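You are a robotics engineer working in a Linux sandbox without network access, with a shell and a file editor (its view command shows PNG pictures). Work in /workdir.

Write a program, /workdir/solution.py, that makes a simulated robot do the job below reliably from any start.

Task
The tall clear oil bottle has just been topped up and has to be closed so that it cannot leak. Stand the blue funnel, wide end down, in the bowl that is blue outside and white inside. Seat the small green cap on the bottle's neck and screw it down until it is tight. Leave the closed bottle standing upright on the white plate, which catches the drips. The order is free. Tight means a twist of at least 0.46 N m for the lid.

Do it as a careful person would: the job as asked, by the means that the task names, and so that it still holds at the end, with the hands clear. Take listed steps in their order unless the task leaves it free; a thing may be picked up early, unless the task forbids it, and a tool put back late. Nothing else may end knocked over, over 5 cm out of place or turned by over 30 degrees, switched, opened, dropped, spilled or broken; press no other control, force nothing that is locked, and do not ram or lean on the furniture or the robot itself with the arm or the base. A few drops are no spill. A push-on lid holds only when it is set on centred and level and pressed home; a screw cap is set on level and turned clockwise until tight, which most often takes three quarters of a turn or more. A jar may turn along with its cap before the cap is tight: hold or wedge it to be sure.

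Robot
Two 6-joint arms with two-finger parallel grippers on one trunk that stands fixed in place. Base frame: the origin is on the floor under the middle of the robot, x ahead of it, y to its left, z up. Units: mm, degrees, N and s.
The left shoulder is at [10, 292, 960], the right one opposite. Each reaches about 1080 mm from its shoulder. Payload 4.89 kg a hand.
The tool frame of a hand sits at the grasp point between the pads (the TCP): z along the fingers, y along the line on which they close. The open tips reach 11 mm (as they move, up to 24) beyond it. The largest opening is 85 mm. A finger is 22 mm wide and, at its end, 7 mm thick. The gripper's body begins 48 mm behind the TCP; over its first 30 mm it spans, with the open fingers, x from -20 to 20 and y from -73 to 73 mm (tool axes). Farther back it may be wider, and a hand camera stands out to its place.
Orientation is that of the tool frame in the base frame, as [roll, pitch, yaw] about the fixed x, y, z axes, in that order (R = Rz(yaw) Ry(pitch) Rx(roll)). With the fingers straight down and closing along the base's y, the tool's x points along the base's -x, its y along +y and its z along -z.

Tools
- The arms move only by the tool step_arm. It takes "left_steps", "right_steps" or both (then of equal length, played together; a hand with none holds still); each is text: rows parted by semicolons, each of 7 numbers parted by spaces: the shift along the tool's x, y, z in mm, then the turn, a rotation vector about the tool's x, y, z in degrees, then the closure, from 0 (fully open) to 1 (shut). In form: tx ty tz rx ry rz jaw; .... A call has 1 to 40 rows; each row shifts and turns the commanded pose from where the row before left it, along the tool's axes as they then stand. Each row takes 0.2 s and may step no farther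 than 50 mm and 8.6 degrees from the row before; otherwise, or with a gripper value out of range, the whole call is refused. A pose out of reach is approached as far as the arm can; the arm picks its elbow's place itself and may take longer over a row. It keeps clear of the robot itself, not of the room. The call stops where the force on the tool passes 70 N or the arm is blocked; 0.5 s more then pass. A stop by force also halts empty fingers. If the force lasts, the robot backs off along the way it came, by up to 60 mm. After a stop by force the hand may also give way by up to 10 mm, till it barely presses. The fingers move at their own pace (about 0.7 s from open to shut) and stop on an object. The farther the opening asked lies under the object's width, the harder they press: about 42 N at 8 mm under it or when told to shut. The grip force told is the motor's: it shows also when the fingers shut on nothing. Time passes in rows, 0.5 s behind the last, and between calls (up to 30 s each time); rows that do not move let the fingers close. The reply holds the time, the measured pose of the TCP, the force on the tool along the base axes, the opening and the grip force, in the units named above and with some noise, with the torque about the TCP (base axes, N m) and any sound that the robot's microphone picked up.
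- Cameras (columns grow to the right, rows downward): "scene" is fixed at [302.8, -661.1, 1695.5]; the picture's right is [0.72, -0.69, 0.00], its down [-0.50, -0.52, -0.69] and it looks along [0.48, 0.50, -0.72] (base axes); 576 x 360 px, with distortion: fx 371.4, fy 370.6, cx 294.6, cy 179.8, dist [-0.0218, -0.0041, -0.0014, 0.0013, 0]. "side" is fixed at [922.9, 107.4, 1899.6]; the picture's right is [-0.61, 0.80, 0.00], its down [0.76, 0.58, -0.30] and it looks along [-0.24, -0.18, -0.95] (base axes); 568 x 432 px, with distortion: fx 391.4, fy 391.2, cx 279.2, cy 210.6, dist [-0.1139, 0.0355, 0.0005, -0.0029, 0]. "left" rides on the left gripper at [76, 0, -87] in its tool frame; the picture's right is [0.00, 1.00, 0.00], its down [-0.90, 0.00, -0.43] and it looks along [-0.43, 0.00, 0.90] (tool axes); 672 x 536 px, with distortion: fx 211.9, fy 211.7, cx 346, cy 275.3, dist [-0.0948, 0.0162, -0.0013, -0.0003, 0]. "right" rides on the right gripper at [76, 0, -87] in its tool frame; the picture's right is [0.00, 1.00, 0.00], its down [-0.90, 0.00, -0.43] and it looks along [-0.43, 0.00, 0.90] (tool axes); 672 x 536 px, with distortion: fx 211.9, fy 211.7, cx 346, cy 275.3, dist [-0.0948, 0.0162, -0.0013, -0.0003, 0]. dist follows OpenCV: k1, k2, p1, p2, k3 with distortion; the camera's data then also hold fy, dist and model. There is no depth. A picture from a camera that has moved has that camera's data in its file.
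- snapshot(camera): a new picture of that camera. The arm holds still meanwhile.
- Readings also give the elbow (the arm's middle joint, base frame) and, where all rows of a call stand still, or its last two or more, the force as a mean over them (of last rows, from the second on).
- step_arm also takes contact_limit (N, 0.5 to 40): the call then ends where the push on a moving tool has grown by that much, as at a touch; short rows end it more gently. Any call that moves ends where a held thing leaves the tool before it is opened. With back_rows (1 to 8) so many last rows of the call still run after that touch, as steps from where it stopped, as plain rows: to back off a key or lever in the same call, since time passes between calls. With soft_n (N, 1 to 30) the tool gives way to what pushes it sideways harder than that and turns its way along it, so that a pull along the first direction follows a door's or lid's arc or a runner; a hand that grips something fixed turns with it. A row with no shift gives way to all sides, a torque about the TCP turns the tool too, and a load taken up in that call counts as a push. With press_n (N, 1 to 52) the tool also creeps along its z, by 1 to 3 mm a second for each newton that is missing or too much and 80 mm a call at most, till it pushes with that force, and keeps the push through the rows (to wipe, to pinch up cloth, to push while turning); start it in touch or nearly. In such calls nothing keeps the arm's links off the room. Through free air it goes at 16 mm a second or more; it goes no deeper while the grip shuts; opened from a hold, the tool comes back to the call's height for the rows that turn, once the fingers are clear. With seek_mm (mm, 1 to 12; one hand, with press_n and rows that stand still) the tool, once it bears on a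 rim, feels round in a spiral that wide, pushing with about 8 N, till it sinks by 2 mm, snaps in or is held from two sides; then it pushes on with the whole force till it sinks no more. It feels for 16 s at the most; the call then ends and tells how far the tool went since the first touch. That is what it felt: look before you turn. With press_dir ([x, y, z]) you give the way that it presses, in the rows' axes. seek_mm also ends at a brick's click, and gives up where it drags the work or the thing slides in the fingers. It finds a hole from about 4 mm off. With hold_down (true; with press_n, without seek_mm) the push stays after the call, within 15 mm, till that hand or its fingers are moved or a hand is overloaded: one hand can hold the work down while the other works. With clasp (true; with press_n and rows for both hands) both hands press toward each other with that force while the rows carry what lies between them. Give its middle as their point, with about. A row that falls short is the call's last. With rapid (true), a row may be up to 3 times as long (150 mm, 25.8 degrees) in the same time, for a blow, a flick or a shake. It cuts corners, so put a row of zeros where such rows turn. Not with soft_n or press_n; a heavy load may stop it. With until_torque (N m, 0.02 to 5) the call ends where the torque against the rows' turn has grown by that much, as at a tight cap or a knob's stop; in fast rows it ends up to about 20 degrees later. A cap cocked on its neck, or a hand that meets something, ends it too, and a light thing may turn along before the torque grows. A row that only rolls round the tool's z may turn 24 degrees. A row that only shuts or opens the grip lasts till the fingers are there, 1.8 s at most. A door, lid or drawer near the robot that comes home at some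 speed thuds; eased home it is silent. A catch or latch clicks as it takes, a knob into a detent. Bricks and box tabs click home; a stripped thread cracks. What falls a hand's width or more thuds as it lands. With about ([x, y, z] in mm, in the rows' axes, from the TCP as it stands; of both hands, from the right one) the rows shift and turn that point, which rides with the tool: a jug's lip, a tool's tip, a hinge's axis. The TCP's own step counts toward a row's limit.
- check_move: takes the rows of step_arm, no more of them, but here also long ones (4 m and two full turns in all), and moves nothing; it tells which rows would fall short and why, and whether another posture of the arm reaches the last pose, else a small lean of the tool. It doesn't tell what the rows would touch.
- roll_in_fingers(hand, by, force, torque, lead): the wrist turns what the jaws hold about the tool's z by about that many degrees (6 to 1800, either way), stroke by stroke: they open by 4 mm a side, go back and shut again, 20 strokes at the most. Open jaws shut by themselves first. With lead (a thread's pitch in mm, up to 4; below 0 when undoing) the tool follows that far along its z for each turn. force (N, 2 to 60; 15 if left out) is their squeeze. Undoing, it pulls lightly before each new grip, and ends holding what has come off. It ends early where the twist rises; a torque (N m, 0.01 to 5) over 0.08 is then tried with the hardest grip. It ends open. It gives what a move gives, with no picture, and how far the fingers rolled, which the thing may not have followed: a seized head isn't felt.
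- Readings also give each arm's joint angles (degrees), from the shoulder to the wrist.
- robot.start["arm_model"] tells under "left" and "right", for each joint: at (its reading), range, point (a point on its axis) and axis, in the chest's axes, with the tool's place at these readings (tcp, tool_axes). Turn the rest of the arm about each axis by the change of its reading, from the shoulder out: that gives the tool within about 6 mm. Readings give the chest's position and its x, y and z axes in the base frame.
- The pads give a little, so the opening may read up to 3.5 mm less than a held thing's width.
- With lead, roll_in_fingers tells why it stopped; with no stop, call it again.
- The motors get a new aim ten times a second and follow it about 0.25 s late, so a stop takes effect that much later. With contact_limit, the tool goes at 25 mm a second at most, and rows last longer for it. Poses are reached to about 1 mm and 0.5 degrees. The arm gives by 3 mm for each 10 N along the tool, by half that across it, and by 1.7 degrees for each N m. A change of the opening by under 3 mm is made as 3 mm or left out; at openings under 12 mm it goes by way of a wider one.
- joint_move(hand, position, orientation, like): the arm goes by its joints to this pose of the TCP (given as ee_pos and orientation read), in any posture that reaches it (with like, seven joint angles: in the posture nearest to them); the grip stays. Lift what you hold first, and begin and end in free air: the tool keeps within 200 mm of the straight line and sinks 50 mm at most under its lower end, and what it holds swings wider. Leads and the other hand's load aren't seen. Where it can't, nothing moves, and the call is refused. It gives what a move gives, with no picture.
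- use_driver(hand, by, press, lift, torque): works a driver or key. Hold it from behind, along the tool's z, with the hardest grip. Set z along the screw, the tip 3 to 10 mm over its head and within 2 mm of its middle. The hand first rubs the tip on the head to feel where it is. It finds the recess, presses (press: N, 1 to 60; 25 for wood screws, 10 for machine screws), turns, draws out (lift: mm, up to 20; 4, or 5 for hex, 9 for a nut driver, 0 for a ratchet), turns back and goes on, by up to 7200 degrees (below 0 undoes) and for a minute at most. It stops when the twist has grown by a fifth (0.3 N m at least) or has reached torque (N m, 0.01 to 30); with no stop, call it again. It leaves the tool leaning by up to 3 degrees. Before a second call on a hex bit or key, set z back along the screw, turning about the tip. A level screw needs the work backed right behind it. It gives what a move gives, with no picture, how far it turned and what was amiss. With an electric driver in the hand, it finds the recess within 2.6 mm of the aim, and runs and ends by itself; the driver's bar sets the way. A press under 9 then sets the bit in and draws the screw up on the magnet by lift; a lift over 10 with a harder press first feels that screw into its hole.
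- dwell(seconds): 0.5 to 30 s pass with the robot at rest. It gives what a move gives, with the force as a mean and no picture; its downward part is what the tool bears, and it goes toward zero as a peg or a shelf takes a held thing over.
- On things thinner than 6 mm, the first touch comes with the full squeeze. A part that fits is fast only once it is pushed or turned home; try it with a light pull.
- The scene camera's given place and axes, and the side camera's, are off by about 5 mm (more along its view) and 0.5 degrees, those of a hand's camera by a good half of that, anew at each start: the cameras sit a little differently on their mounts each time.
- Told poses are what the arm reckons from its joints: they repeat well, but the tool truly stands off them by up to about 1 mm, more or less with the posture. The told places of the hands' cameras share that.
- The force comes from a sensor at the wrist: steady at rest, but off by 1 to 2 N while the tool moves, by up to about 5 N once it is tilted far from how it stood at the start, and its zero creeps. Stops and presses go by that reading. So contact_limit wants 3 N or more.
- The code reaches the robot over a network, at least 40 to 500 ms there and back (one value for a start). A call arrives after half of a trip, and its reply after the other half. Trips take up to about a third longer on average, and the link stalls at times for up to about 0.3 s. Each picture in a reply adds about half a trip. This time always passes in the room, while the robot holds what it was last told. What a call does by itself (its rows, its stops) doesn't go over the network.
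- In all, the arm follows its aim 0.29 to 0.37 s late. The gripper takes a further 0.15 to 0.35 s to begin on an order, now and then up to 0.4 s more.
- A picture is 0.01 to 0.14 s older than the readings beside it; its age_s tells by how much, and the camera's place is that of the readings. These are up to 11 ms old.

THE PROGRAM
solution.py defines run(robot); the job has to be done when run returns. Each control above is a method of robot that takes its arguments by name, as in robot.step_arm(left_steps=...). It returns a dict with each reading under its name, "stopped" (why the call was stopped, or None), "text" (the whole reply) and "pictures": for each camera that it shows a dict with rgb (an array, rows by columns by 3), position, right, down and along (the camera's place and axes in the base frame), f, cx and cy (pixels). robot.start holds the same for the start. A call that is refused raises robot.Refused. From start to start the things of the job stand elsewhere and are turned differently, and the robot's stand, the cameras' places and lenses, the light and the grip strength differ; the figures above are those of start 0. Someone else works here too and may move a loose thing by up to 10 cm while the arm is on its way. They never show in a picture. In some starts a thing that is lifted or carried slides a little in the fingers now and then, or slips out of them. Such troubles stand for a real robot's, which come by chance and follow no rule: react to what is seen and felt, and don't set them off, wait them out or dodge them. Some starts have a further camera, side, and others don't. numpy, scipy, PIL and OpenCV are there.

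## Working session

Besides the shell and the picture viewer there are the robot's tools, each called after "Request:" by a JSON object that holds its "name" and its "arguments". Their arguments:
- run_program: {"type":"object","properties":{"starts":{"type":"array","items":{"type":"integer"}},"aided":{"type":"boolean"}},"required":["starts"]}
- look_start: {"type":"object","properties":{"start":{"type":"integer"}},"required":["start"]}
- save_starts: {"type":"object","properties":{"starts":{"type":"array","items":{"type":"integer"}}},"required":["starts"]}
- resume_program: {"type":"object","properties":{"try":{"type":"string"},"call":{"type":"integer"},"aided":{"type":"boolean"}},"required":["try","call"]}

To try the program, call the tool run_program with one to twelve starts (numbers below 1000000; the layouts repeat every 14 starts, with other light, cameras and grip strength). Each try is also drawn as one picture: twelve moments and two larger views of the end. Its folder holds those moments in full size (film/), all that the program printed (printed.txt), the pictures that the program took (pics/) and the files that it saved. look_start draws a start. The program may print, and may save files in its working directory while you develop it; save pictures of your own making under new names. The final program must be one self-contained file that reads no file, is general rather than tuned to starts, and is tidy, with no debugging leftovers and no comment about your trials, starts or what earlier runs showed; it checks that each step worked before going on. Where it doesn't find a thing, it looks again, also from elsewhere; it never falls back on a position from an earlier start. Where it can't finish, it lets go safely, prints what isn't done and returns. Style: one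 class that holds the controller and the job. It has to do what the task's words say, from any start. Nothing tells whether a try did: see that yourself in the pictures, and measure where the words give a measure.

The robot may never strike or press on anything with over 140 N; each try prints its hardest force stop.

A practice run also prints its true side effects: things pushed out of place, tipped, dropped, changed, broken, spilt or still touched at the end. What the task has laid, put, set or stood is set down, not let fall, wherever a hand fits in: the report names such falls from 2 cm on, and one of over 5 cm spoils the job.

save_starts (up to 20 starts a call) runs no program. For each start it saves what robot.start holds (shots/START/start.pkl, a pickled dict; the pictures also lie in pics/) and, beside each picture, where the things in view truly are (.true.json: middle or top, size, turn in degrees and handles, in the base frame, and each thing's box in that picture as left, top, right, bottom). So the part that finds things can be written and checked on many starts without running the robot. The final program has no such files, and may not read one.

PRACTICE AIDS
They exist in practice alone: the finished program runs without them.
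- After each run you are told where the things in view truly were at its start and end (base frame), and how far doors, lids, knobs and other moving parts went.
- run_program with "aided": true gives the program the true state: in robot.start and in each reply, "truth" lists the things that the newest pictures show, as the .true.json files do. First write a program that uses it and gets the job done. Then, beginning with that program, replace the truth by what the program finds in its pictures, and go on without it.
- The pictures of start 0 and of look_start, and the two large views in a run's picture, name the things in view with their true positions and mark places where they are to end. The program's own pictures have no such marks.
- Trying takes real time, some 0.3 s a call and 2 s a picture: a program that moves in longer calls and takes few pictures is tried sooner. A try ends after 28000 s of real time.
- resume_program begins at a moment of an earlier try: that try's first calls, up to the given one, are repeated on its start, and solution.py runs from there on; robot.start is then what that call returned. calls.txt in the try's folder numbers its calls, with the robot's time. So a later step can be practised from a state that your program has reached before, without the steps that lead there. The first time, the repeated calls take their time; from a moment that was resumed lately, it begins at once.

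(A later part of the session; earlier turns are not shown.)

```bash
cd /workdir; cat > solution.py <<'E'
import numpy as np, pickle
from scipy.spatial.transform import Rotation as Rot
def tool(heading,pitch,cam_up=False):
    h,p=np.radians([heading,pitch])
    z=np.array([np.cos(h)*np.cos(p),np.sin(h)*np.cos(p),-np.sin(p)])
    y=np.array([-np.sin(h),np.cos(h),0])*(-1 if cam_up else 1)
    return np.c_[np.cross(y,z),y,z]
class J:
    def __init__(s,robot):
        s.r=robot; s.st=robot.start; s.jaw={'left':0,'right':0}
    def pose(s,h):
        return np.array(s.st[h+'_ee_pos']),Rot.from_euler('xyz',s.st[h+'_orientation'],degrees=True).as_matrix()
    def move(s,h,p,R,step=30,**kw):
        p0,R0=s.pose(h); p=np.array(p,float)
        w=Rot.from_matrix(R0.T@R).as_rotvec()
        n=int(max(1,np.ceil(np.linalg.norm(p-p0)/step),np.ceil(np.degrees(np.linalg.norm(w))/8)))
        rows=[]
        for i in range(n):
            Ri=R0@Rot.from_rotvec(w*i/n).as_matrix()
            rows.append(' '.join('%.3f'%v for v in [*(Ri.T@(p-p0)/n),*np.degrees(w/n),s.jaw[h]]))
        s.st=s.r.step_arm(**{h+'_steps':';'.join(rows)},**kw)
        print(h,p,'->',s.st[h+'_ee_pos'],s.st[h+'_joint angles'],s.st['stopped'],list(s.st.get('pictures',{})))
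def run(robot):
    j=J(robot)
    T={t['name']:t for t in robot.start['truth']}
    print(robot.start['truth'])
    print([m for m in dir(robot) if not m.startswith('_')])
    b=np.array(T['sunflower oil bottle']['centre'])
    j.move('left',[600,250,1100],tool(0,90))
    print(j.st['text']); print(j.st.keys())
    r=robot.snapshot(camera='left'); print(r['text'],r.keys())
    j.move('right',[640,-300,1100],tool(0,90))
    robot.snapshot(camera='right')
    j.move('left',[b[0],b[1],1080],tool(0,90))
    robot.snapshot(camera='left')
    j.move('left',[b[0]-30,b[1],1080],tool(0,90))
    j.move('left',[b[0],b[1],1045],tool(0,90))
    robot.snapshot(camera='left')
    j.move('left',[b[0]-80,b[1]+40,1080],tool(-25,70))
    j.move('left',[b[0]-100,b[1]+50,1020],tool(-25,30))
    robot.snapshot(camera='left')
    j.move('left',[b[0]-100,b[1]+50,960],tool(-25,30))
    robot.snapshot(camera='left')
    j.move('left',[600,250,1100],tool(0,90))
    w=T['glaze bowl']['top']
    j.move('left',[w[0],w[1],920],tool(0,90))
    robot.snapshot(camera='left')
    j.move('left',[w[0]-100,w[1],880],tool(0,50))
    robot.snapshot(camera='left')
    f=T['funnel']['centre']
    j.move('left',[w[0],w[1],1000],tool(0,90))
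    j.move('left',[f[0],f[1],1000],tool(0,90))
    j.move('left',[f[0],f[1],900],tool(0,90))
    robot.snapshot(camera='left')
E
```

```text
(no output)
```

Request:
{"name": "run_program", "arguments": {"starts": [4], "aided": true}}

```text
start 4: the program ran to its end; ended at 32 s after 23 calls; force stops 0; side effects: none; picture: runs/002_start4/film.png
truly, at the start (base frame, mm): funnel middle [889.0, 150.0, 802.0], turned -20.0 degrees; glaze bowl top [690.0, 261.0, 748.0], turned -121.0 degrees; sunflower oil bottle middle [640.0, -75.0, 876.0], turned -68.0 degrees; plate top [828.0, -480.0, 746.0], turned -125.0 degrees
truly, at the end (base frame, mm): funnel middle [889.0, 150.0, 802.0], turned -20.0 degrees; glaze bowl top [690.0, 261.0, 748.0], turned -121.0 degrees; sunflower oil bottle middle [640.0, -75.0, 876.0], turned -68.0 degrees; plate top [828.0, -480.0, 746.0], turned -125.0 degrees; cereal bowl middle [690.0, 261.0, 774.0], turned -121.0 degrees; salt bag middle [1087.0, 245.0, 756.0], turned -62.0 degrees; salt bag middle [1069.0, 342.0, 756.0], turned -80.0 degrees; small piece of dough middle [1131.0, 0.0, 749.0]; lid middle [730.0, -100.0, 749.0], turned -90.0 degrees; clear plastic tub middle [1189.0, 304.0, 770.0], turned -90.0 degrees; small ridged block middle [1164.0, -74.0, 746.0], turned -115.0 degrees; sugar bag middle [1066.0, 492.0, 766.0], turned -70.0 degrees; egg middle [1189.0, 427.0, 784.0], turned 95.0 degrees; glass bowl middle [1290.0, 204.0, 768.0], turned -90.0 degrees; egg middle [1214.0, 393.0, 765.0], turned 78.0 degrees; batch of dough middle [1277.0, 13.0, 767.0]
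 -0.2, 0.3]
left_wrist_torque: [0.02, 0.06, -0.01]
left_grip_width: 85.3
left_grasp_force: 0.1
left_joint angles: [3.7, 8.2, 0.0, 87.5, 95.5, 89.9, 3.7]
left_elbow: [119.9, 408.7, 1381.0]
right_ee_pos: [511.3, -229.2, 1144.4]
right_orientation: [180.0, 0.0, 180.0]
right_ft_force: [0.8, 0.2, -0.2]
right_wrist_torque: [-0.04, 0.12, 0.0]
right_grip_width: 85.3
right_grasp_force: 0.1
right_joint angles: [7.1, -2.8, 0.0, 92.5, 89.7, 90.0, 7.1]
right_elbow: [39.0, -415.9, 1384.2]
left joints allow a turn about the tool's z of: [170.0, -170.0]
chest position: [0.0, -0.1, 960.0]
chest axes: [[1.0, 0.0, -0.0001], [0.0, 1.0, 0.0], [0.0001, 0.0, 1.0]]
head pan, tilt: [-18.5, 40.0]
dict_keys(['stopped', 'text', 'time', 'left_ee_pos', 'left_orientation', 'left_ft_force', 'left_wrist_torque', 'left_grip_width', 'left_grasp_force', 'left_joint angles', 'left_elbow', 'right_ee_pos', 'right_orientation', 'right_ft_force', 'right_wrist_torque', 'right_grip_width', 'right_grasp_force', 'right_joint angles', 'right_elbow', "left joints allow a turn about the tool's z of", 'chest position', 'chest axes', 'head pan, tilt', 'truth', 'pictures'])
taken dict_keys(['stopped', 'text', 'taken', 'truth', 'pictures'])
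right [ 640. -300. 1100.] -> [640.1, -300.0, 1100.5] [-1.4, 11.7, 0.0, 83.2, 94.8, 89.9, -1.4] None []
left [ 640.  -75. 1080.] -> [639.2, -75.8, 1079.6] [30.5, 37.7, 0.0, 48.6, 86.1, 90.1, 30.5] None []
left [ 610.  -75. 1080.] -> [610.2, -75.1, 1080.1] [31.5, 33.7, 0.0, 55.0, 88.8, 90.0, 31.5] None []
left [ 640.  -75. 1045.] -> [640.7, -75.2, 1045.4] [30.3, 37.6, 0.0, 53.6, 91.2, 89.9, 30.3] None []
left [ 560.  -35. 1080.] -> [559.3, -33.7, 1078.9] [31.6, 14.6, 0.0, 90.1, 124.8, 92.3, 6.0] None []
left [ 540.  -25. 1020.] -> [540.0, -26.1, 1021.3] [34.1, 19.7, 0.0, 121.2, 200.5, 98.0, 4.5] None []
left [540. -25. 960.] -> [540.2, -25.2, 959.4] [33.9, 27.7, 0.0, 123.0, 210.4, 97.6, 4.8] None []
left [ 600.  250. 1100.] -> [599.0, 250.3, 1101.3] [3.8, 7.9, 0.0, 87.7, 95.8, 90.0, 4.0] None []
left [690. 261. 920.] -> [689.6, 260.9, 919.7] [2.3, 26.2, 0.0, 90.9, 117.0, 90.2, 2.5] None []
left [590. 261. 880.] -> [590.2, 262.0, 879.8] [3.5, 20.2, 0.0, 135.7, 196.0, 92.0, 2.6] None []
left [ 690.  261. 1000.] -> [689.7, 260.1, 1000.3] [2.4, 22.1, 0.0, 84.4, 106.6, 90.2, 2.2] None []
left [ 889.  150. 1000.] -> [889.4, 149.9, 1000.6] [9.1, 64.5, 0.0, 10.7, 75.0, 89.9, 9.5] None []
left [889. 150. 900.] -> [889.2, 150.6, 899.8] [9.1, 60.5, 0.0, 33.5, 94.1, 89.7, 8.9] None []
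```

```bash
cd /workdir; ls runs/002_start4 runs/002_start4/*/; head -c 2500 runs/002_start4/printed.txt; cat runs/002_start4/calls.txt | cut -c1-150 | head -8
```

```text
runs/002_start4:
calls.txt
film
film.png
pics
printed.txt
solution.py

runs/002_start4/film/:
00_0s.png
01_8s.png
02_8s.png
03_15s.png
04_15s.png
05_20s.png
06_20s.png
07_25s.png
08_25s.png
09_32s.png
10_32s.png
11_32s.png

runs/002_start4/pics/:
000_left.json
000_left.png
000_right.json
000_right.png
000_scene.json
000_scene.png
000_side.json
000_side.png
002_left.json
002_left.png
004_right.json
004_right.png
007_left.json
007_left.png
010_left.json
010_left.png
014_left.json
014_left.png
016_left.json
016_left.png
020_left.json
020_left.png
022_left.json
022_left.png
028_left.json
028_left.png
[{'name': 'funnel', 'centre': [889.0, 150.0, 802.0], 'size': [135.0, 115.0, 125.0], 'yaw': -20.0, 'tilt': 0, 'foot_top_z': [740.0, 865.0]}, {'name': 'glaze bowl', 'top': [690.0, 261.0, 748.0], 'size': [54.0, 54.0], 'yaw': -121.0}, {'name': 'sunflower oil bottle', 'centre': [640.0, -75.0, 876.0], 'size': [80.0, 80.0, 273.0], 'yaw': -68.0, 'tilt': 0, 'foot_top_z': [740.0, 1013.0]}, {'name': 'plate', 'top': [828.0, -480.0, 746.0], 'size': [117.0, 117.0], 'yaw': -125.0}]
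['Refused', 'start']
left [ 600.  250. 1100.] -> [600.1, 250.1, 1099.4] [3.7, 8.2, 0.0, 87.5, 95.5, 89.9, 3.7] None []
time: 1.8
left_ee_pos: [600.1, 250.1, 1099.4]
left_orientation: [-179.9, -0.2, 180.0]
left_ft_force: [0.5, -0.2, 0.3]
left_wrist_torque: [0.02, 0.06, -0.01]
left_grip_width: 85.3
left_grasp_force: 0.1
left_joint angles: [3.7, 8.2, 0.0, 87.5, 95.5, 89.9, 3.7]
left_elbow: [119.9, 408.7, 1381.0]
right_ee_pos: [511.3, -229.2, 1144.4]
right_orientation: [180.0, 0.0, 180.0]
right_ft_force: [0.8, 0.2, -0.2]
right_wrist_torque: [-0.04, 0.12, 0.0]
right_grip_width: 85.3
right_grasp_force: 0.1
right_joint angles: [7.1, -2.8, 0.0, 92.5, 89.7, 90.0, 7.1]
right_elbow: [39.0, -415.9, 1384.2]
left joints allow a turn about the tool's z of: [170.0, -170.0]
chest position: [0.0, -0.1, 960.0]
chest axes: [[1.0, 0.0, -0.0001], [0.0, 1.0, 0.0], [0.0001, 0.0, 1.0]]
head pan, tilt: [-18.5, 40.0]
dict_keys(['stopped', 'text', 'time', 'left_ee_pos', 'left_orientation', 'left_ft_force', 'left_wrist_torque', 'left_grip_width', 'left_grasp_force', 'left_joint angles', 'left_elbow', 'right_ee_pos', 'right_orientation', 'right_ft_force', 'right_wrist_torque', 'right_grip_width', 'right_grasp_force', 'right_joint angles', 'right_elbow', "left joints allow a turn about the tool's z of", 'chest position', 'chest axes', 'head pan, tilt', 'truth', 'pictures'])
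taken dict_keys(['stopped', 'text', 'taken', 'truth', 'pictures'])
right [ 640. -300. 1100.] -> [640.1, -300.0, 1100.5] [-1.4, 11.7, 0.0, 83.2, 94.8, 89.9, -1.4] None []
left [ 640.  -75. 1080.] -> [639.2, -75.8, 1079.6] [30.5, 37.7, 0.0, 48.6, 86.1, 90.1, 30.5] None []
left [ 610.  -75. 1080.] -> [610.2, -75.1, 1080.1] [31.5, 33.7, 0.0, 55.0, 88.8, 90.0, 31.5] None []
left [ 640.  -75. 1045.] -> [640.7, -75.2, 1045.4] [30.3, 37.6, 0.0, 53.6, 91.2, 89.9, 30.3] None []
left [ 560.  -35. 1080.] -> [559.3, -33.7, 1078.9] [31.6, 14.6, 0.0, 90.1, 124.8, 92.3, 6.0] None []
left [ 540.  -25. 1020.] -> [540.0, -26.1, 1021.3] [34.1, 19.7, 0.0, 121.2, 200.5, 98.0,1 1.8 s step_arm
2 2.1 s snapshot
3 4.3 s step_arm
4 4.6 s snapshot
5 7.8 s step_arm
6 8.1 s snapshot
7 9.3 s step_arm
8 10.6 s step_arm
```

```bash
cd /workdir; cat > dev/m.py <<'E'
import sys,cv2,numpy as np
out,cols=sys.argv[1],int(sys.argv[2])
ims=[cv2.imread(f) for f in sys.argv[3:]]
h=max(i.shape[0] for i in ims);w=max(i.shape[1] for i in ims)
ims=[cv2.copyMakeBorder(i,0,h-i.shape[0],0,w-i.shape[1],cv2.BORDER_CONSTANT) for i in ims]
while len(ims)%cols: ims.append(ims[0]*0)
cv2.imwrite(out,np.vstack([np.hstack(ims[i:i+cols]) for i in range(0,len(ims),cols)]))
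E
P=runs/002_start4/pics; python3 dev/m.py pics/a.png 3 $P/004_right.png $P/007_left.png $P/010_left.png $P/014_left.png $P/016_left.png $P/020_left.png $P/022_left.png $P/028_left.png $P/002_left.png
```

```text
(no output)
```

View /workdir/pics/a.png

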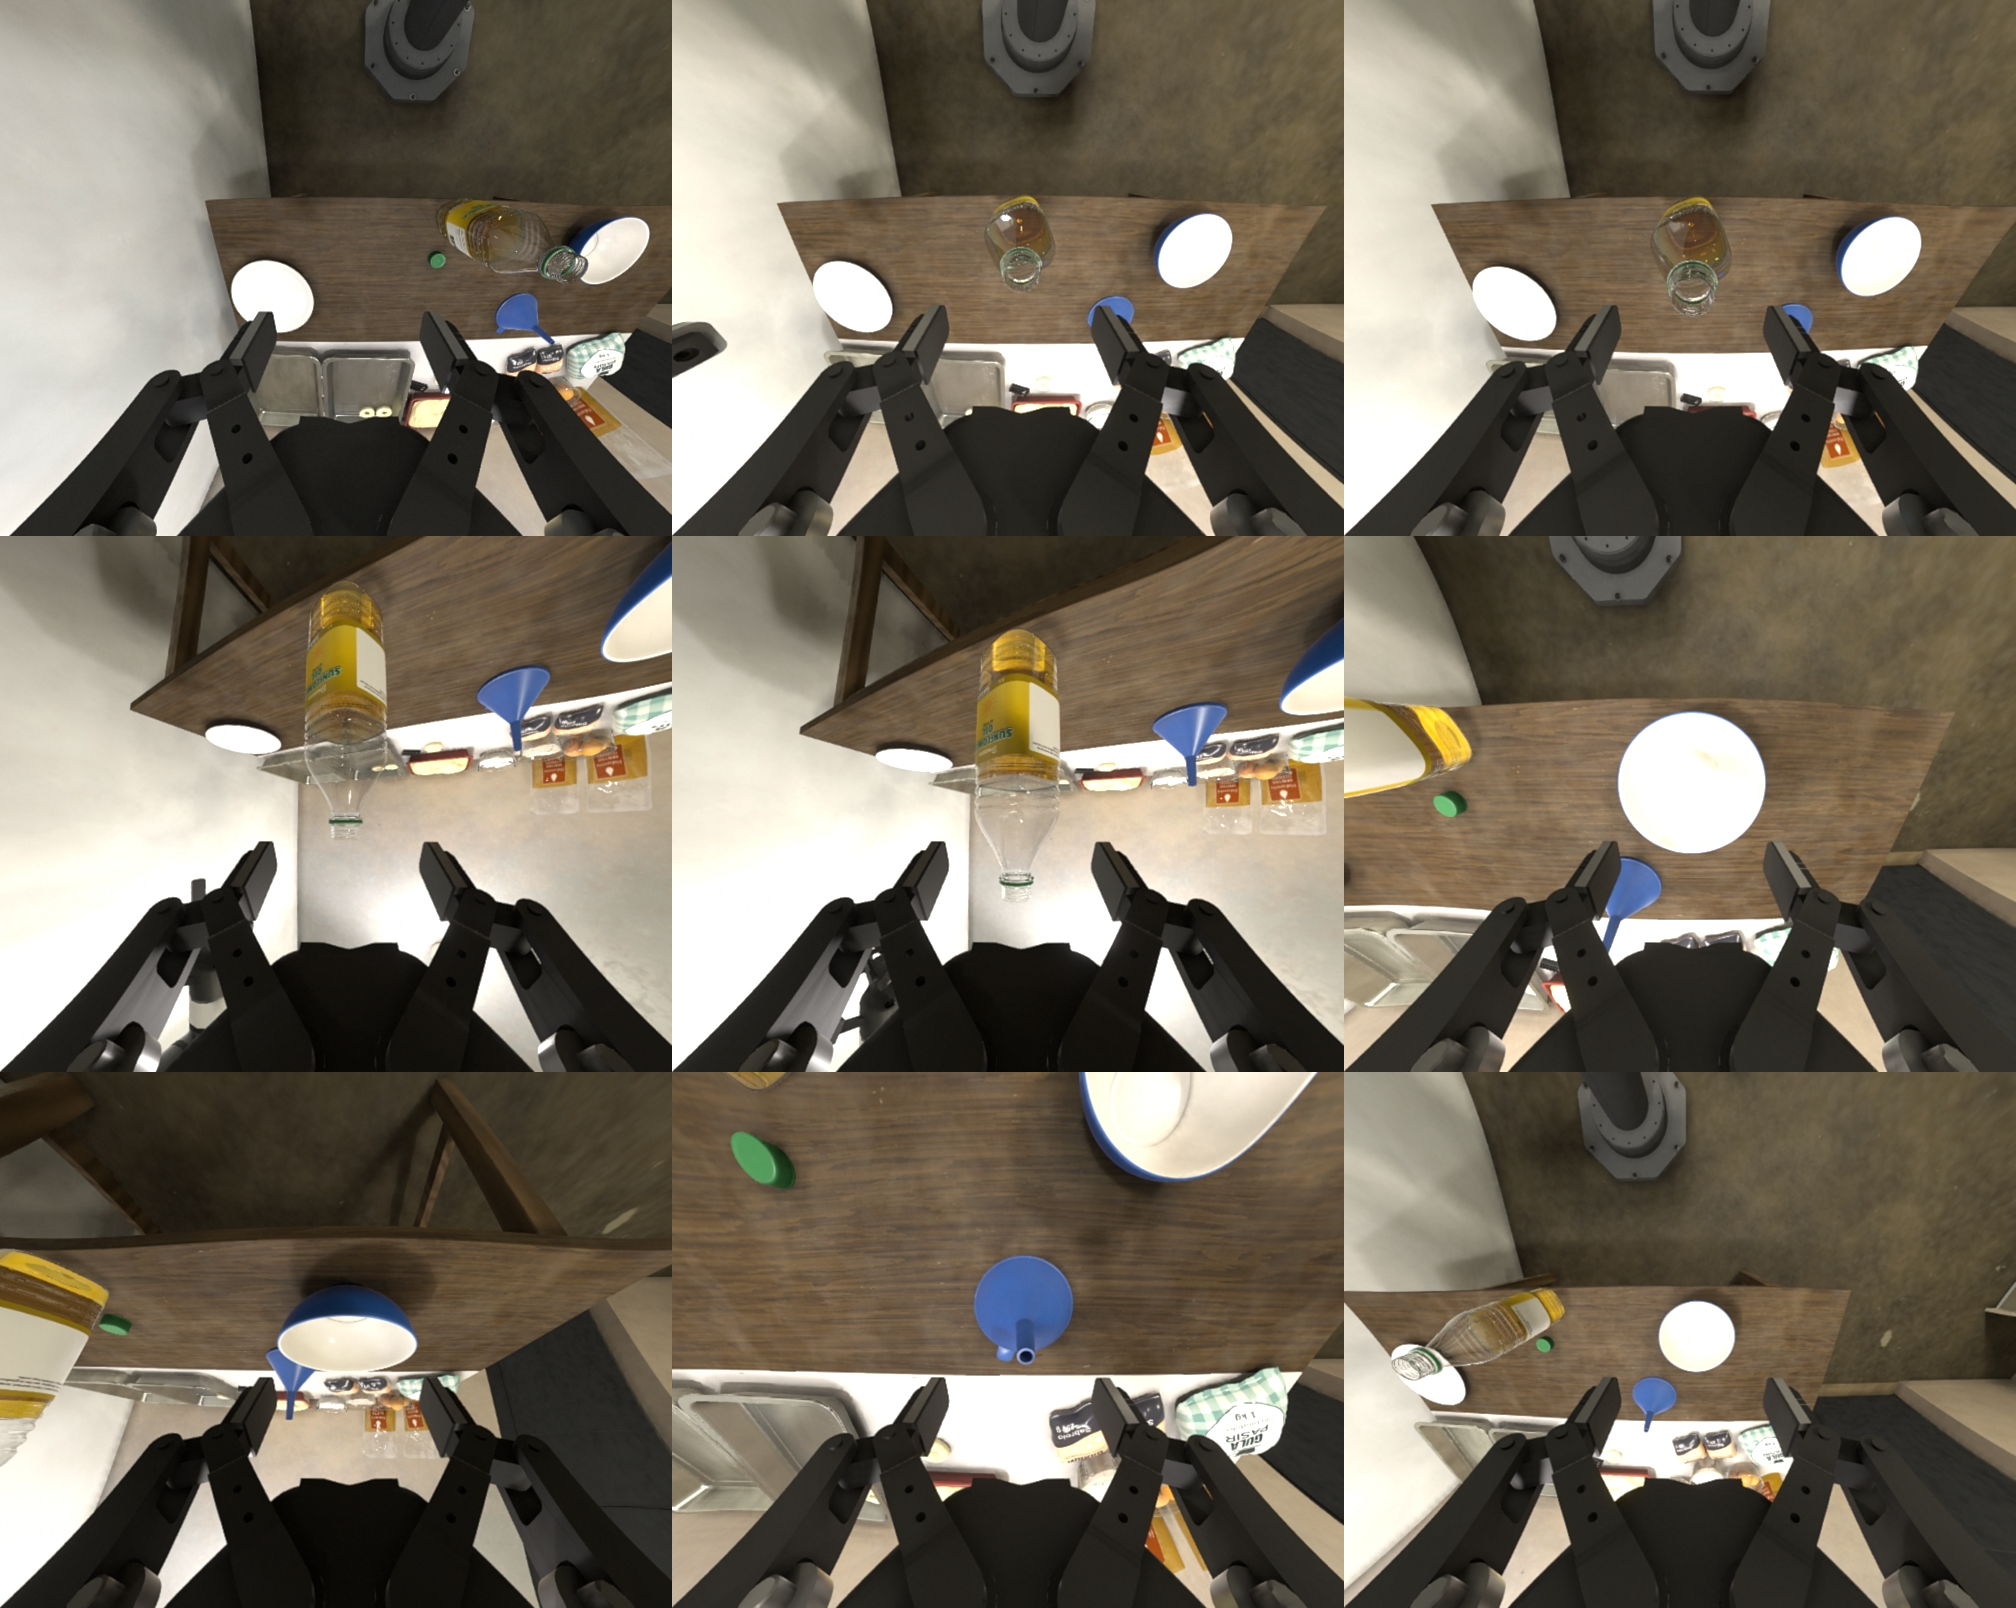

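```bash
cd /workdir; cat > dev/crop.py <<'E'
import sys,cv2,numpy as np
# out, scale, then file:x0,y0,x1,y1
out,sc=sys.argv[1],float(sys.argv[2]); ims=[]
for a in sys.argv[3:]:
    f,b=a.split(':'); x0,y0,x1,y1=map(int,b.split(','))
    ims.append(cv2.resize(cv2.imread(f)[y0:y1,x0:x1],None,fx=sc,fy=sc,interpolation=cv2.INTER_CUBIC))
h=max(i.shape[0] for i in ims)
cv2.imwrite(out,np.hstack([cv2.copyMakeBorder(i,0,h-i.shape[0],0,4,cv2.BORDER_CONSTANT) for i in ims]))
E
P=runs/002_start4/pics; python3 dev/crop.py pics/a.png 3 $P/016_left.png:290,80,400,380 $P/010_left.png:290,180,410,330 $P/004_right.png:420,180,600,300 $P/028_left.png:290,170,410,310
```

```text
(no output)
```

View /workdir/pics/a.png

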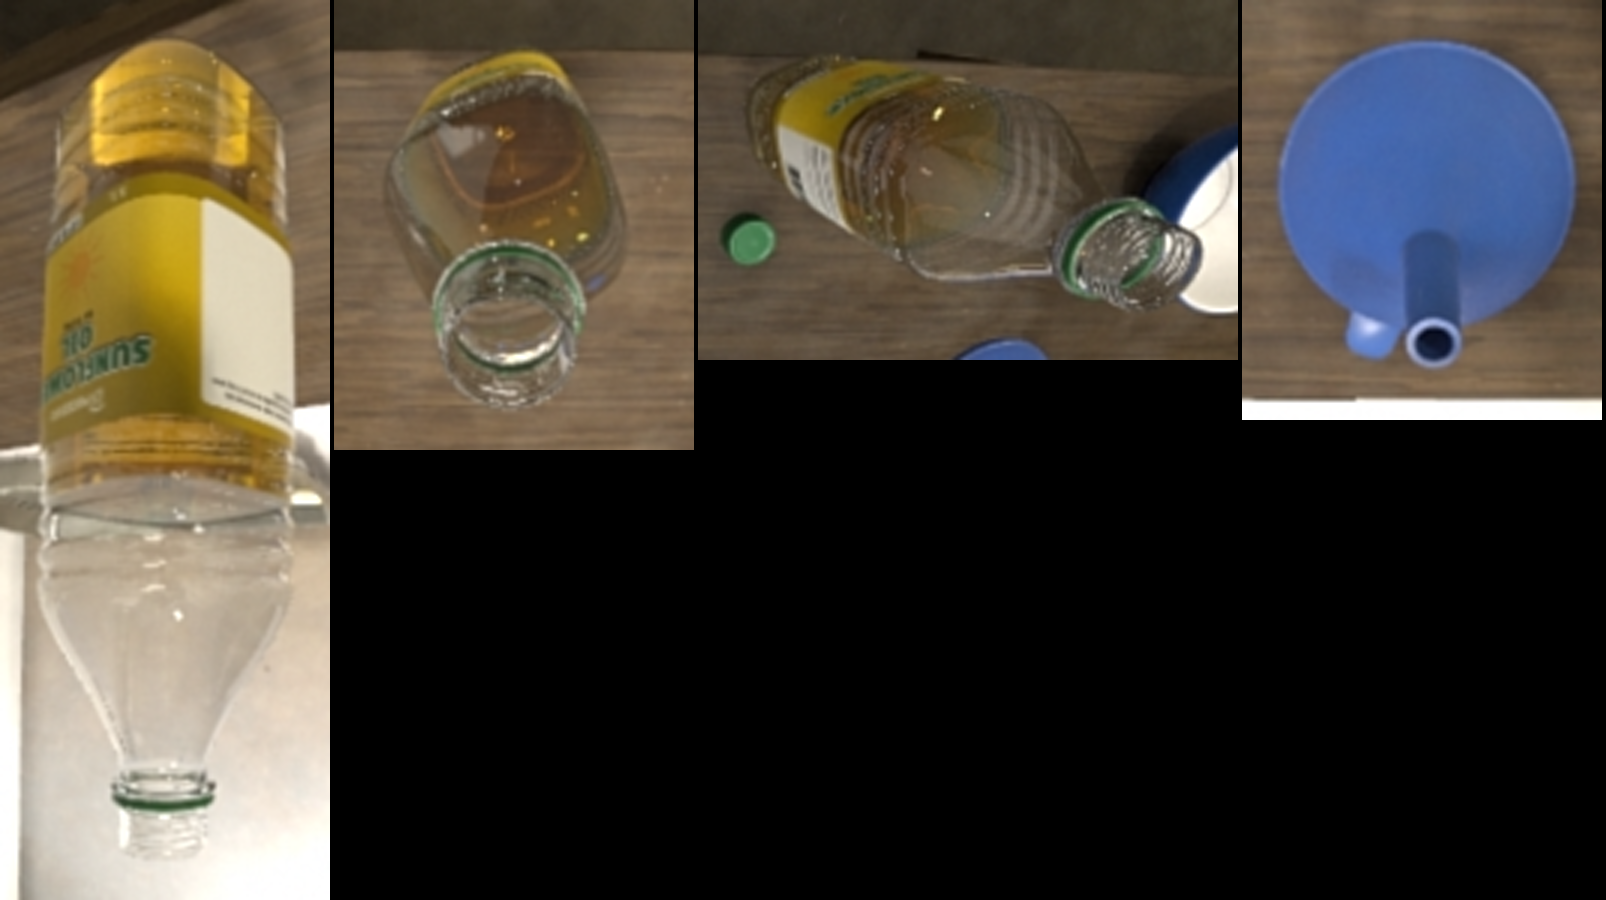

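```bash
cd /workdir; cat > dev/cam.py <<'E'
import numpy as np, cv2, json
def load(base):
    d=json.load(open(base+'.json')); d={k:(np.array(v) if isinstance(v,list) else v) for k,v in d.items()}
    d['rgb']=cv2.imread(base+'.png')[:,:,::-1].copy(); return d
def proj(c,P):
    P=np.asarray(P,float); M=np.array([c['right'],c['down'],c['along']])
    q=(P-c['position'])@M.T; x=q[...,0]/q[...,2]; y=q[...,1]/q[...,2]
    k1,k2,p1,p2,k3=c['dist']; r2=x*x+y*y; f=1+k1*r2+k2*r2*r2+k3*r2**3
    return np.stack([c['f']*(x*f+2*p1*x*y+p2*(r2+2*x*x))+c['cx'], c['fy']*(y*f+p1*(r2+2*y*y)+2*p2*x*y)+c['cy']],-1)
def vplane(c,xy,z0,z1,hw,sc=3):
    d=np.array(xy)-c['position'][:2]; d/=np.linalg.norm(d); u=np.array([d[1],-d[0]])
    a,z=np.meshgrid(np.arange(-hw,hw,1/sc),np.arange(z1,z0,-1/sc))
    P=np.stack([xy[0]+a*u[0],xy[1]+a*u[1],z],-1); m=proj(c,P).astype(np.float32)
    im=cv2.remap(c['rgb'][:,:,::-1].copy(),m[...,0],m[...,1],cv2.INTER_CUBIC)
    for zz in range(int(z0//10*10+10),int(z1),10):
        y=int((z1-zz)*sc); cv2.line(im,(0,y),(8,y),(0,0,255),1)
        if zz%20==0: cv2.putText(im,str(zz),(10,y+4),0,0.4,(0,0,255),1)
    for aa in range(-int(hw//10*10),int(hw),10):
        x=int((aa+hw)*sc); cv2.line(im,(x,0),(x,14 if aa==0 else 7),(0,0,255),1)
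    return im
def hplane(c,xy,z,hw,sc=3):
    a,b=np.meshgrid(np.arange(-hw,hw,1/sc),np.arange(-hw,hw,1/sc))
    P=np.stack([xy[0]-b,xy[1]-a,z+0*a],-1); m=proj(c,P).astype(np.float32)
    im=cv2.remap(c['rgb'][:,:,::-1].copy(),m[...,0],m[...,1],cv2.INTER_CUBIC)
    for aa in range(-int(hw//10*10),int(hw),10):
        x=int((aa+hw)*sc); cv2.line(im,(x,0),(x,14 if aa==0 else 7),(0,0,255),1); cv2.line(im,(0,x),(14 if aa==0 else 7,x),(0,0,255),1)
    return im
def hcat(ims):
    h=max(i.shape[0] for i in ims)
    return np.hstack([cv2.copyMakeBorder(i,0,h-i.shape[0],0,4,cv2.BORDER_CONSTANT) for i in ims])
def vcat(ims):
    w=max(i.shape[1] for i in ims)
    return np.vstack([cv2.copyMakeBorder(i,0,4,0,w-i.shape[1],cv2.BORDER_CONSTANT) for i in ims])
E
cat > dev/t.py <<'E'
from cam import *
P='runs/002_start4/pics/'
a=load(P+'016_left');b=load(P+'014_left');c=load(P+'022_left');d=load(P+'028_left');e=load(P+'010_left')
print(a['position'],b['position'],c['position'])
cv2.imwrite('pics/a.png',hcat([vplane(a,(640,-75),730,1030,60),vplane(b,(640,-75),730,1030,60),vcat([vplane(a,(879,153),730,880,85),vplane(c,(690,261),720,830,85)]),vcat([hplane(e,(640,-75),996,30,6),hplane(d,(889,150),742,85)])]))
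E
python3 dev/t.py
```

```text
[437.9  22.9 935.7] [437.7  22.4 997.2] [476.5 263.3 896.1]
```

View /workdir/pics/a.png

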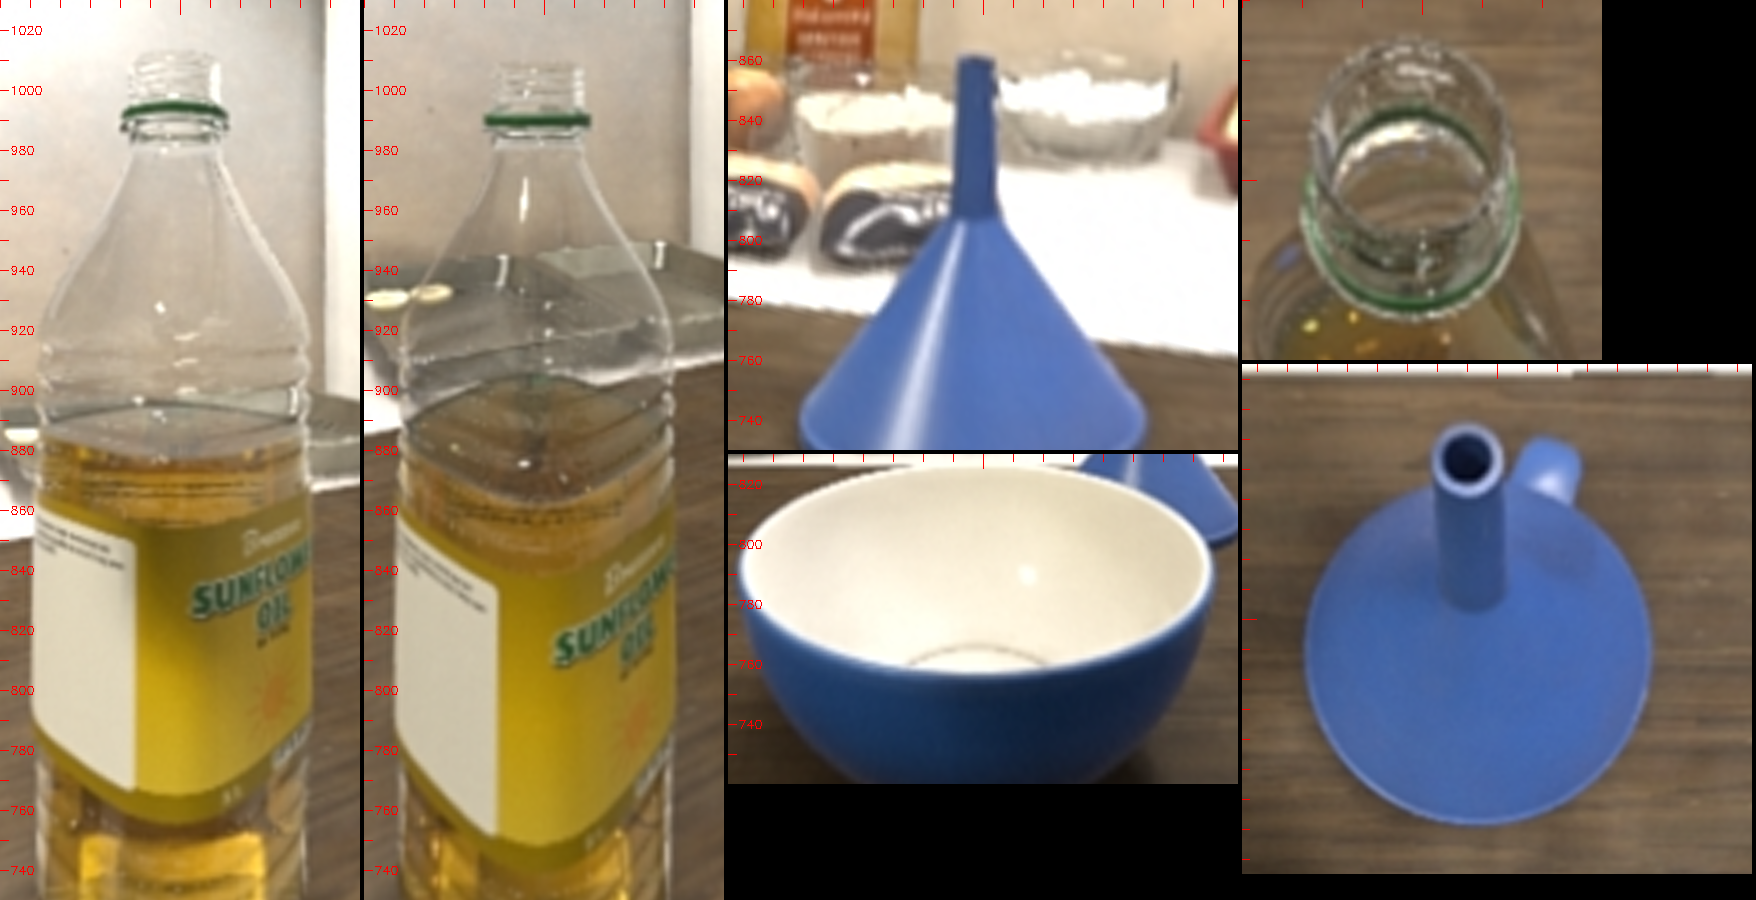

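```bash
cd /workdir; cat > dev/t.py <<'E'
from cam import *
def top(c,z,x0,x1,y0,y1,sc=0.4):
    y,x=np.meshgrid(np.arange(y1,y0,-1/sc),np.arange(x1,x0,-1/sc))
    P=np.stack([x,y,z+0*x],-1); m=proj(c,P).astype(np.float32)
    q=(P-c['position'])@c['along']; r=np.linalg.norm(P-c['position'],axis=-1); m[q/r<0.42]=-5
    im=cv2.remap(c['rgb'][:,:,::-1].copy(),m[...,0],m[...,1],cv2.INTER_LINEAR)
    im=(255*(im/255.)**0.7).astype(np.uint8)
    for yy in range(y0,y1,100):
        u=int((y1-yy)*sc); cv2.line(im,(u,0),(u,im.shape[0]),(0,0,255) if yy%500 else (0,255,255),1) if yy<=-600 or yy==0 else None
    for xx in (600,1000):
        v=int((x1-xx)*sc); cv2.line(im,(0,v),(im.shape[1],v),(0,0,255),1)
    return im
rows=[]
for s in (5,10,2,6):
    c=load(f'shots/{s}/pics/000_right'); d=load(f'shots/{s}/pics/000_side')
    rows.append(hcat([top(d,740,450,1200,-1000,700),top(c,740,450,1200,-1000,300),top(c,0,0,750,-1200,0)]))
cv2.imwrite('pics/a.png',vcat(rows))
E
python3 dev/t.py
```

```text
(no output)
```

View /workdir/pics/a.png

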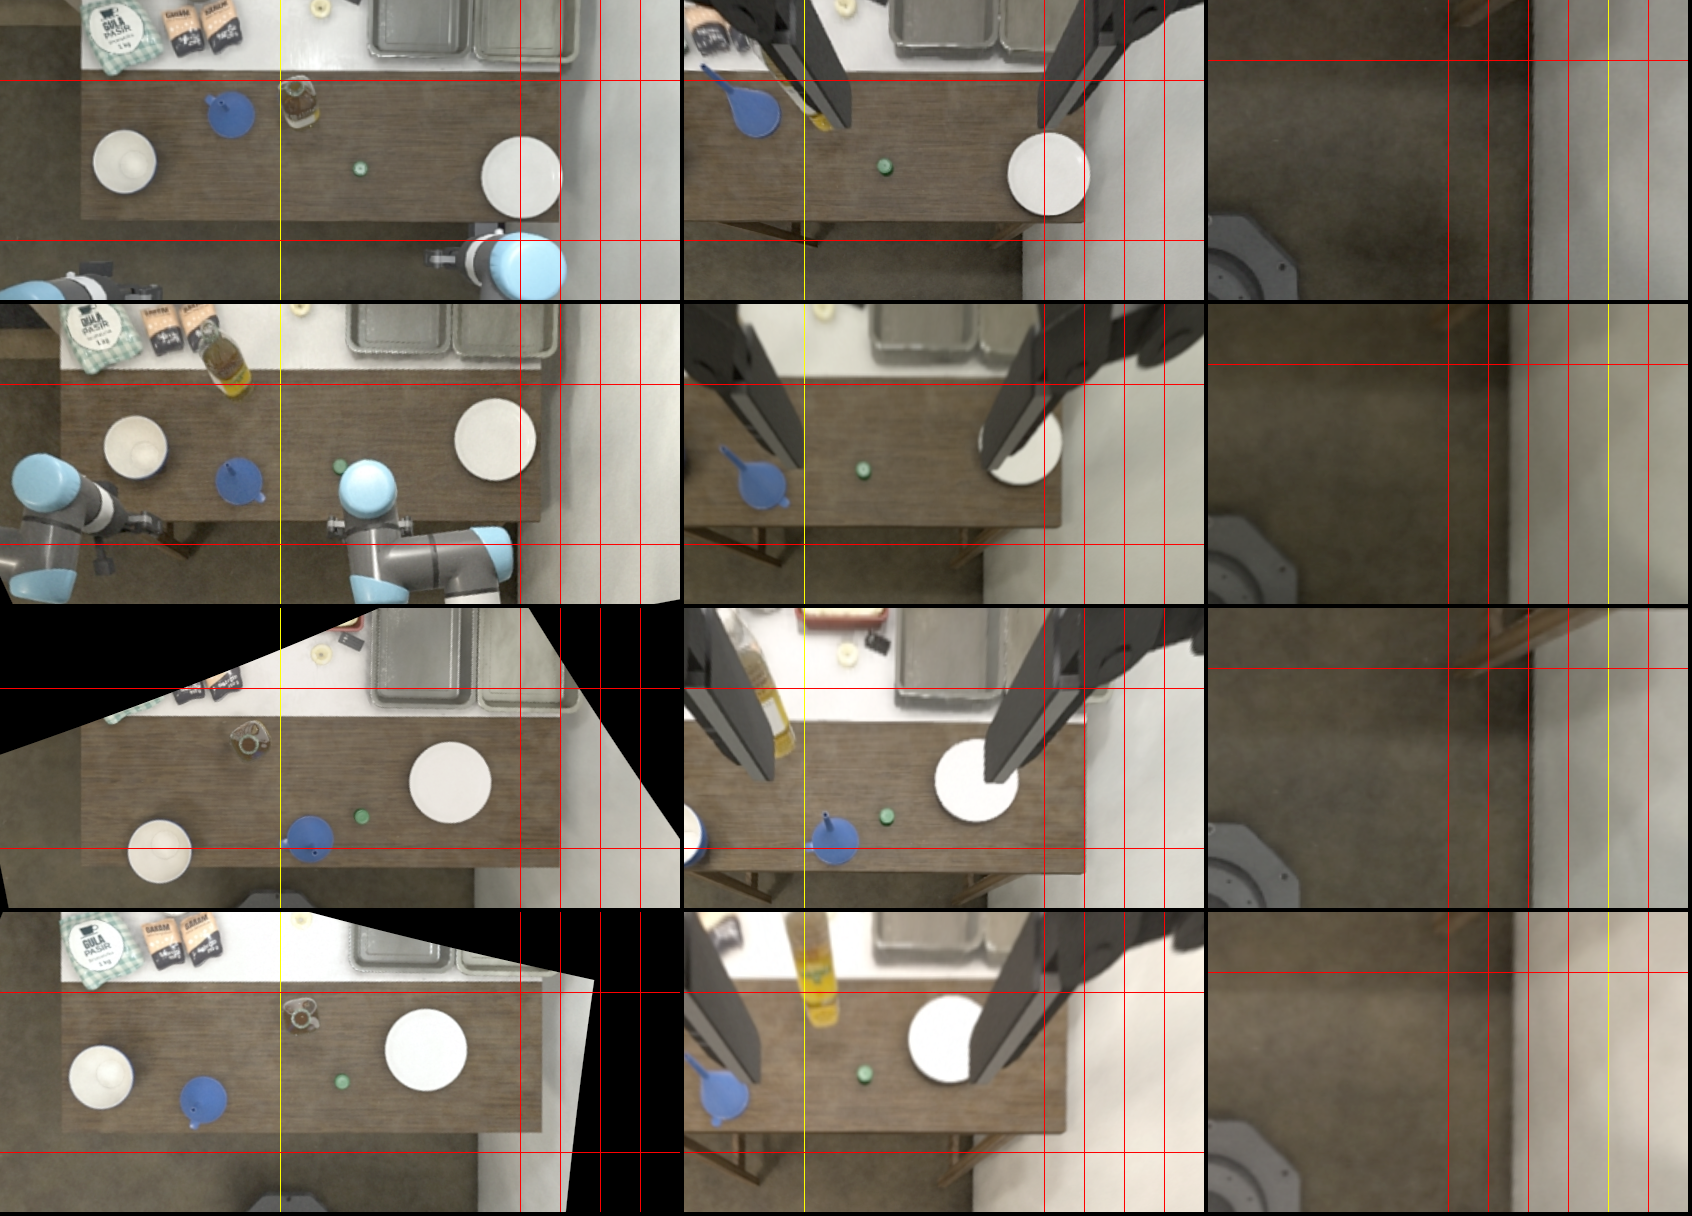

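```bash
cd /workdir; cat > dev/base.py <<'E'
import numpy as np, pickle
from scipy.spatial.transform import Rotation as Rot
np.set_printoptions(precision=2,suppress=True,linewidth=200)
def tool(heading,pitch):
    h,p=np.radians([heading,pitch])
    z=np.array([np.cos(h)*np.cos(p),np.sin(h)*np.cos(p),-np.sin(p)])
    y=np.array([-np.sin(h),np.cos(h),0])
    return np.c_[np.cross(y,z),y,z]
class J:
    def __init__(s,robot):
        s.r=robot; s.st=robot.start; s.jaw={h:(0 if s.st[h+'_grasp_force']<5 else 1) for h in ('left','right')}; s.T={}; s.upd(robot.start)
    def upd(s,r):
        for t in r.get('truth',[]): s.T[t['name']]=t
    def snap(s,*cams):
        for c in cams:
            r=s.r.snapshot(camera=c); s.upd(r)
        return r
    def show(s,*n):
        for k in n:
            for m in s.T:
                if k in m: t=s.T[m]; print('    T',m,t.get('centre',t.get('top')),t.get('yaw'),t.get('tilt'),t.get('foot_top_z'))
    def pose(s,h):
        return np.array(s.st[h+'_ee_pos']),Rot.from_euler('xyz',s.st[h+'_orientation'],degrees=True).as_matrix()
    def rep(s,h,tag=''):
        s.upd(s.st)
        print('%.1f'%s.st['time'],h,tag,'->',s.st[h+'_ee_pos'],s.st[h+'_orientation'],'F',s.st[h+'_ft_force'],'M',s.st[h+'_wrist_torque'],'w',s.st[h+'_grip_width'],s.st[h+'_grasp_force'],s.st['stopped'])
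        extra=[l for l in s.st['text'].split('\n') if not l.startswith(('left_','right_','time','chest','head','left joints','right joints'))]
        if extra: print('     ',extra)
    def rows(s,h,rows,tag='',**kw):
        s.st=s.r.step_arm(**{h+'_steps':';'.join(' '.join('%.3f'%v for v in r) for r in rows)},**kw); s.rep(h,tag)
    def move(s,h,p,R=None,step=30,**kw):
        p0,R0=s.pose(h); p=np.array(p,float); R=R0 if R is None else R
        w=Rot.from_matrix(R0.T@R).as_rotvec()
        n=int(max(1,np.ceil(np.linalg.norm(p-p0)/step),np.ceil(np.degrees(np.linalg.norm(w))/8))); n=min(n,40)
        rows=[]
        for i in range(n):
            Ri=R0@Rot.from_rotvec(w*i/n).as_matrix()
            rows.append([*(Ri.T@(p-p0)/n),*np.degrees(w/n),s.jaw[h]])
        s.rows(h,rows,str(p),**kw)
    def grip(s,h,width):
        s.jaw[h]=float(np.clip(1-width/85,0,1)); s.rows(h,[[0]*6+[s.jaw[h]]]*2,'grip %s'%width)
E
cat > dev/e1.py <<'E'
def run(robot):
    j=J(robot); T=j.T; L='left'
    f=T['funnel']; a=np.radians(f['yaw']); tab=np.array([np.cos(a),np.sin(a)]); ax=np.array(f['centre'][:2])-10*tab
    w=np.array(T['glaze bowl']['top'][:2])
    R=tool(-15,70)
    j.jaw[L]=0.5
    j.move(L,[*ax,960],R); j.move(L,[*ax,845],R,15)
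    for i in range(3): j.rows(L,[[0]*6+[0.5]],'still')
    for i in range(4): j.rows(L,[[0,0.5,0,0,0,0,0.5]],'y+.5')
    for i in range(4): j.rows(L,[[0,-0.5,0,0,0,0,0.5]],'y-.5')
    j.grip(L,0); j.snap(L); j.show('funnel')
    j.move(L,[*ax,950],R,15); j.snap(L); j.show('funnel')
    g=w-9*tab
    j.move(L,[*g,950],R,20); j.move(L,[*g,920],R,20)
    j.move(L,[*g,860],R,2,contact_limit=3); j.snap(L,'scene'); j.show('funnel','bowl')
    j.grip(L,40); j.snap(L,'scene'); j.show('funnel','bowl')
    p,_=j.pose(L); j.move(L,p+[0,0,100],R,15);j.snap(L,'scene'); j.show('funnel','bowl')
    j.jaw[L]=0
    b=np.array(T['sunflower oil bottle']['centre'][:2]); R=tool(-40,20); z=R[:,2]; zh=np.r_[z[:2],0]/np.linalg.norm(z[:2])
    j.move(L,np.r_[b,1020]-130*zh,R)
    for h in (980,965,950,935):
        j.move(L,np.r_[b,h]-(90 if h==980 else 0)*zh,R,10,contact_limit=4) 
        j.move(L,np.r_[b,h],R,10,contact_limit=4); j.snap('scene'); j.show('bottle')
        j.grip(L,0); j.snap('scene',L); j.show('bottle'); j.grip(L,85); j.snap('scene'); j.show('bottle')
    j.move(L,np.r_[b,935]-90*zh,R,15)
    j.move(L,np.r_[b,860]-90*zh,R,15)
    j.move(L,np.r_[b,860]-10*zh,R,5,contact_limit=4);j.snap('scene',L); j.show('bottle')
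    j.grip(L,0); j.snap('scene'); j.show('bottle');j.grip(L,85)
    j.move(L,np.r_[b,860]-90*zh,R,15)
E
cat dev/base.py dev/e1.py > solution.py
```

```text
(no output)
```

Request:
{"name": "run_program", "arguments": {"starts": [7], "aided": true}}

```text
start 7: the program ran to its end; ended at 87 s after 70 calls; force stops 2, the hardest at 93 N; side effects: oil bottle is still touched; picture: runs/003_start7/film.png
truly, at the start (base frame, mm): funnel middle [768.0, 224.0, 802.0], turned -12.0 degrees; glaze bowl top [727.0, 451.0, 748.0], turned 75.0 degrees; sunflower oil bottle middle [906.0, -106.0, 876.0], turned 170.0 degrees; plate top [859.0, -340.0, 746.0], turned -17.0 degrees; cereal bowl middle [727.0, 451.0, 774.0], turned 75.0 degrees
truly, at the end (base frame, mm): funnel middle [727.0, 450.0, 861.0], turned -12.0 degrees; glaze bowl top [727.0, 451.0, 748.0], turned 75.0 degrees; sunflower oil bottle middle [847.0, -61.0, 876.0], turned 173.0 degrees; plate top [859.0, -340.0, 746.0], turned -17.0 degrees; lid middle [780.0, -100.0, 749.0], turned -90.0 degrees; side plate middle [859.0, -340.0, 750.0], turned -17.0 degrees; small piece of dough middle [1181.0, 0.0, 749.0]; small ridged block middle [1214.0, -74.0, 746.0], turned -115.0 degrees
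.5] [-179.8, 70.1, 140.0] F [0.3, -0.9, -1.6] M [-0.16, -0.25, 0.1] w 84.5 34.0 None
    T sunflower oil bottle [906.0, -106.0, 877.0] 170.0 0 [740.0, 1013.0]
74.7 left grip 85 -> [906.7, -106.1, 938.4] [-179.8, 70.1, 140.0] F [-0.1, -2.1, -2.4] M [-0.16, -0.26, 0.1] w 85.1 0.2 None
    T sunflower oil bottle [906.0, -106.0, 876.0] 170.0 0 [740.0, 1013.0]
77.2 left [837.06 -48.15 935.  ] -> [836.2, -48.9, 935.2] [-180.0, 70.0, 140.0] F [0.0, -2.4, -1.9] M [-0.16, -0.26, 0.15] w 85.1 0.0 None
78.9 left [837.06 -48.15 860.  ] -> [830.2, -45.3, 931.9] [-179.0, 72.9, 140.2] F [-2.7, -1.4, 3.0] M [-0.19, -0.01, 0.11] w 86.1 1.5 stopped in row 6 (left hand): the force on the tool passed its limit at 93 N (the readings are from after the stop); the commanded pose is now the measured one
      ['stops so far: 1, the hardest at 93 N', 'stopped in row 6 (left hand): the force on the tool passed its limit at 93 N (the readings are from after the stop); the commanded pose is now the measured one']
80.1 left [898.34 -99.57 860.  ] -> [831.1, -46.1, 932.1] [-178.9, 73.1, 140.3] F [-0.6, -2.2, 0.2] M [-0.38, -0.29, 0.05] w 86.1 1.0 stopped in row 3 (left hand): the force on the tool changed by as much as was asked; the commanded pose now lies on the row's line, as far along as the tool got
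      ['stops so far: 1, the hardest at 93 N', "stopped in row 3 (left hand): the force on the tool changed by as much as was asked; the commanded pose now lies on the row's line, as far along as the tool got"]
    T sunflower oil bottle [850.0, -62.0, 877.0] 174.0 29 [731.0, 1022.0]
82.3 left grip 0 -> [830.9, -45.8, 932.1] [-178.5, 72.8, 141.0] F [-1.7, -3.0, 1.8] M [-0.52, -0.11, 0.0] w 86.1 34.1 None
      ['stops so far: 1, the hardest at 93 N']
    T sunflower oil bottle [850.0, -62.0, 877.0] 174.0 29 [731.0, 1022.0]
84.9 left grip 85 -> [830.8, -45.6, 932.1] [-178.0, 72.8, 141.6] F [0.0, -2.0, -2.6] M [-0.19, -0.27, 0.13] w 85.1 0.0 None
      ['stops so far: 1, the hardest at 93 N']
86.6 left [837.06 -48.15 860.  ] -> [828.3, -45.0, 930.6] [-179.8, 74.0, 139.3] F [-2.0, -1.6, 2.6] M [-0.38, -0.14, 0.02] w 85.6 0.7 stopped in row 5 (left hand): the force on the tool passed its limit at 91 N (the readings are from after the stop); the commanded pose is now the measured one
      ['stops so far: 2, the hardest at 93 N', 'stopped in row 5 (left hand): the force on the tool passed its limit at 91 N (the readings are from after the stop); the commanded pose is now the measured one']
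```

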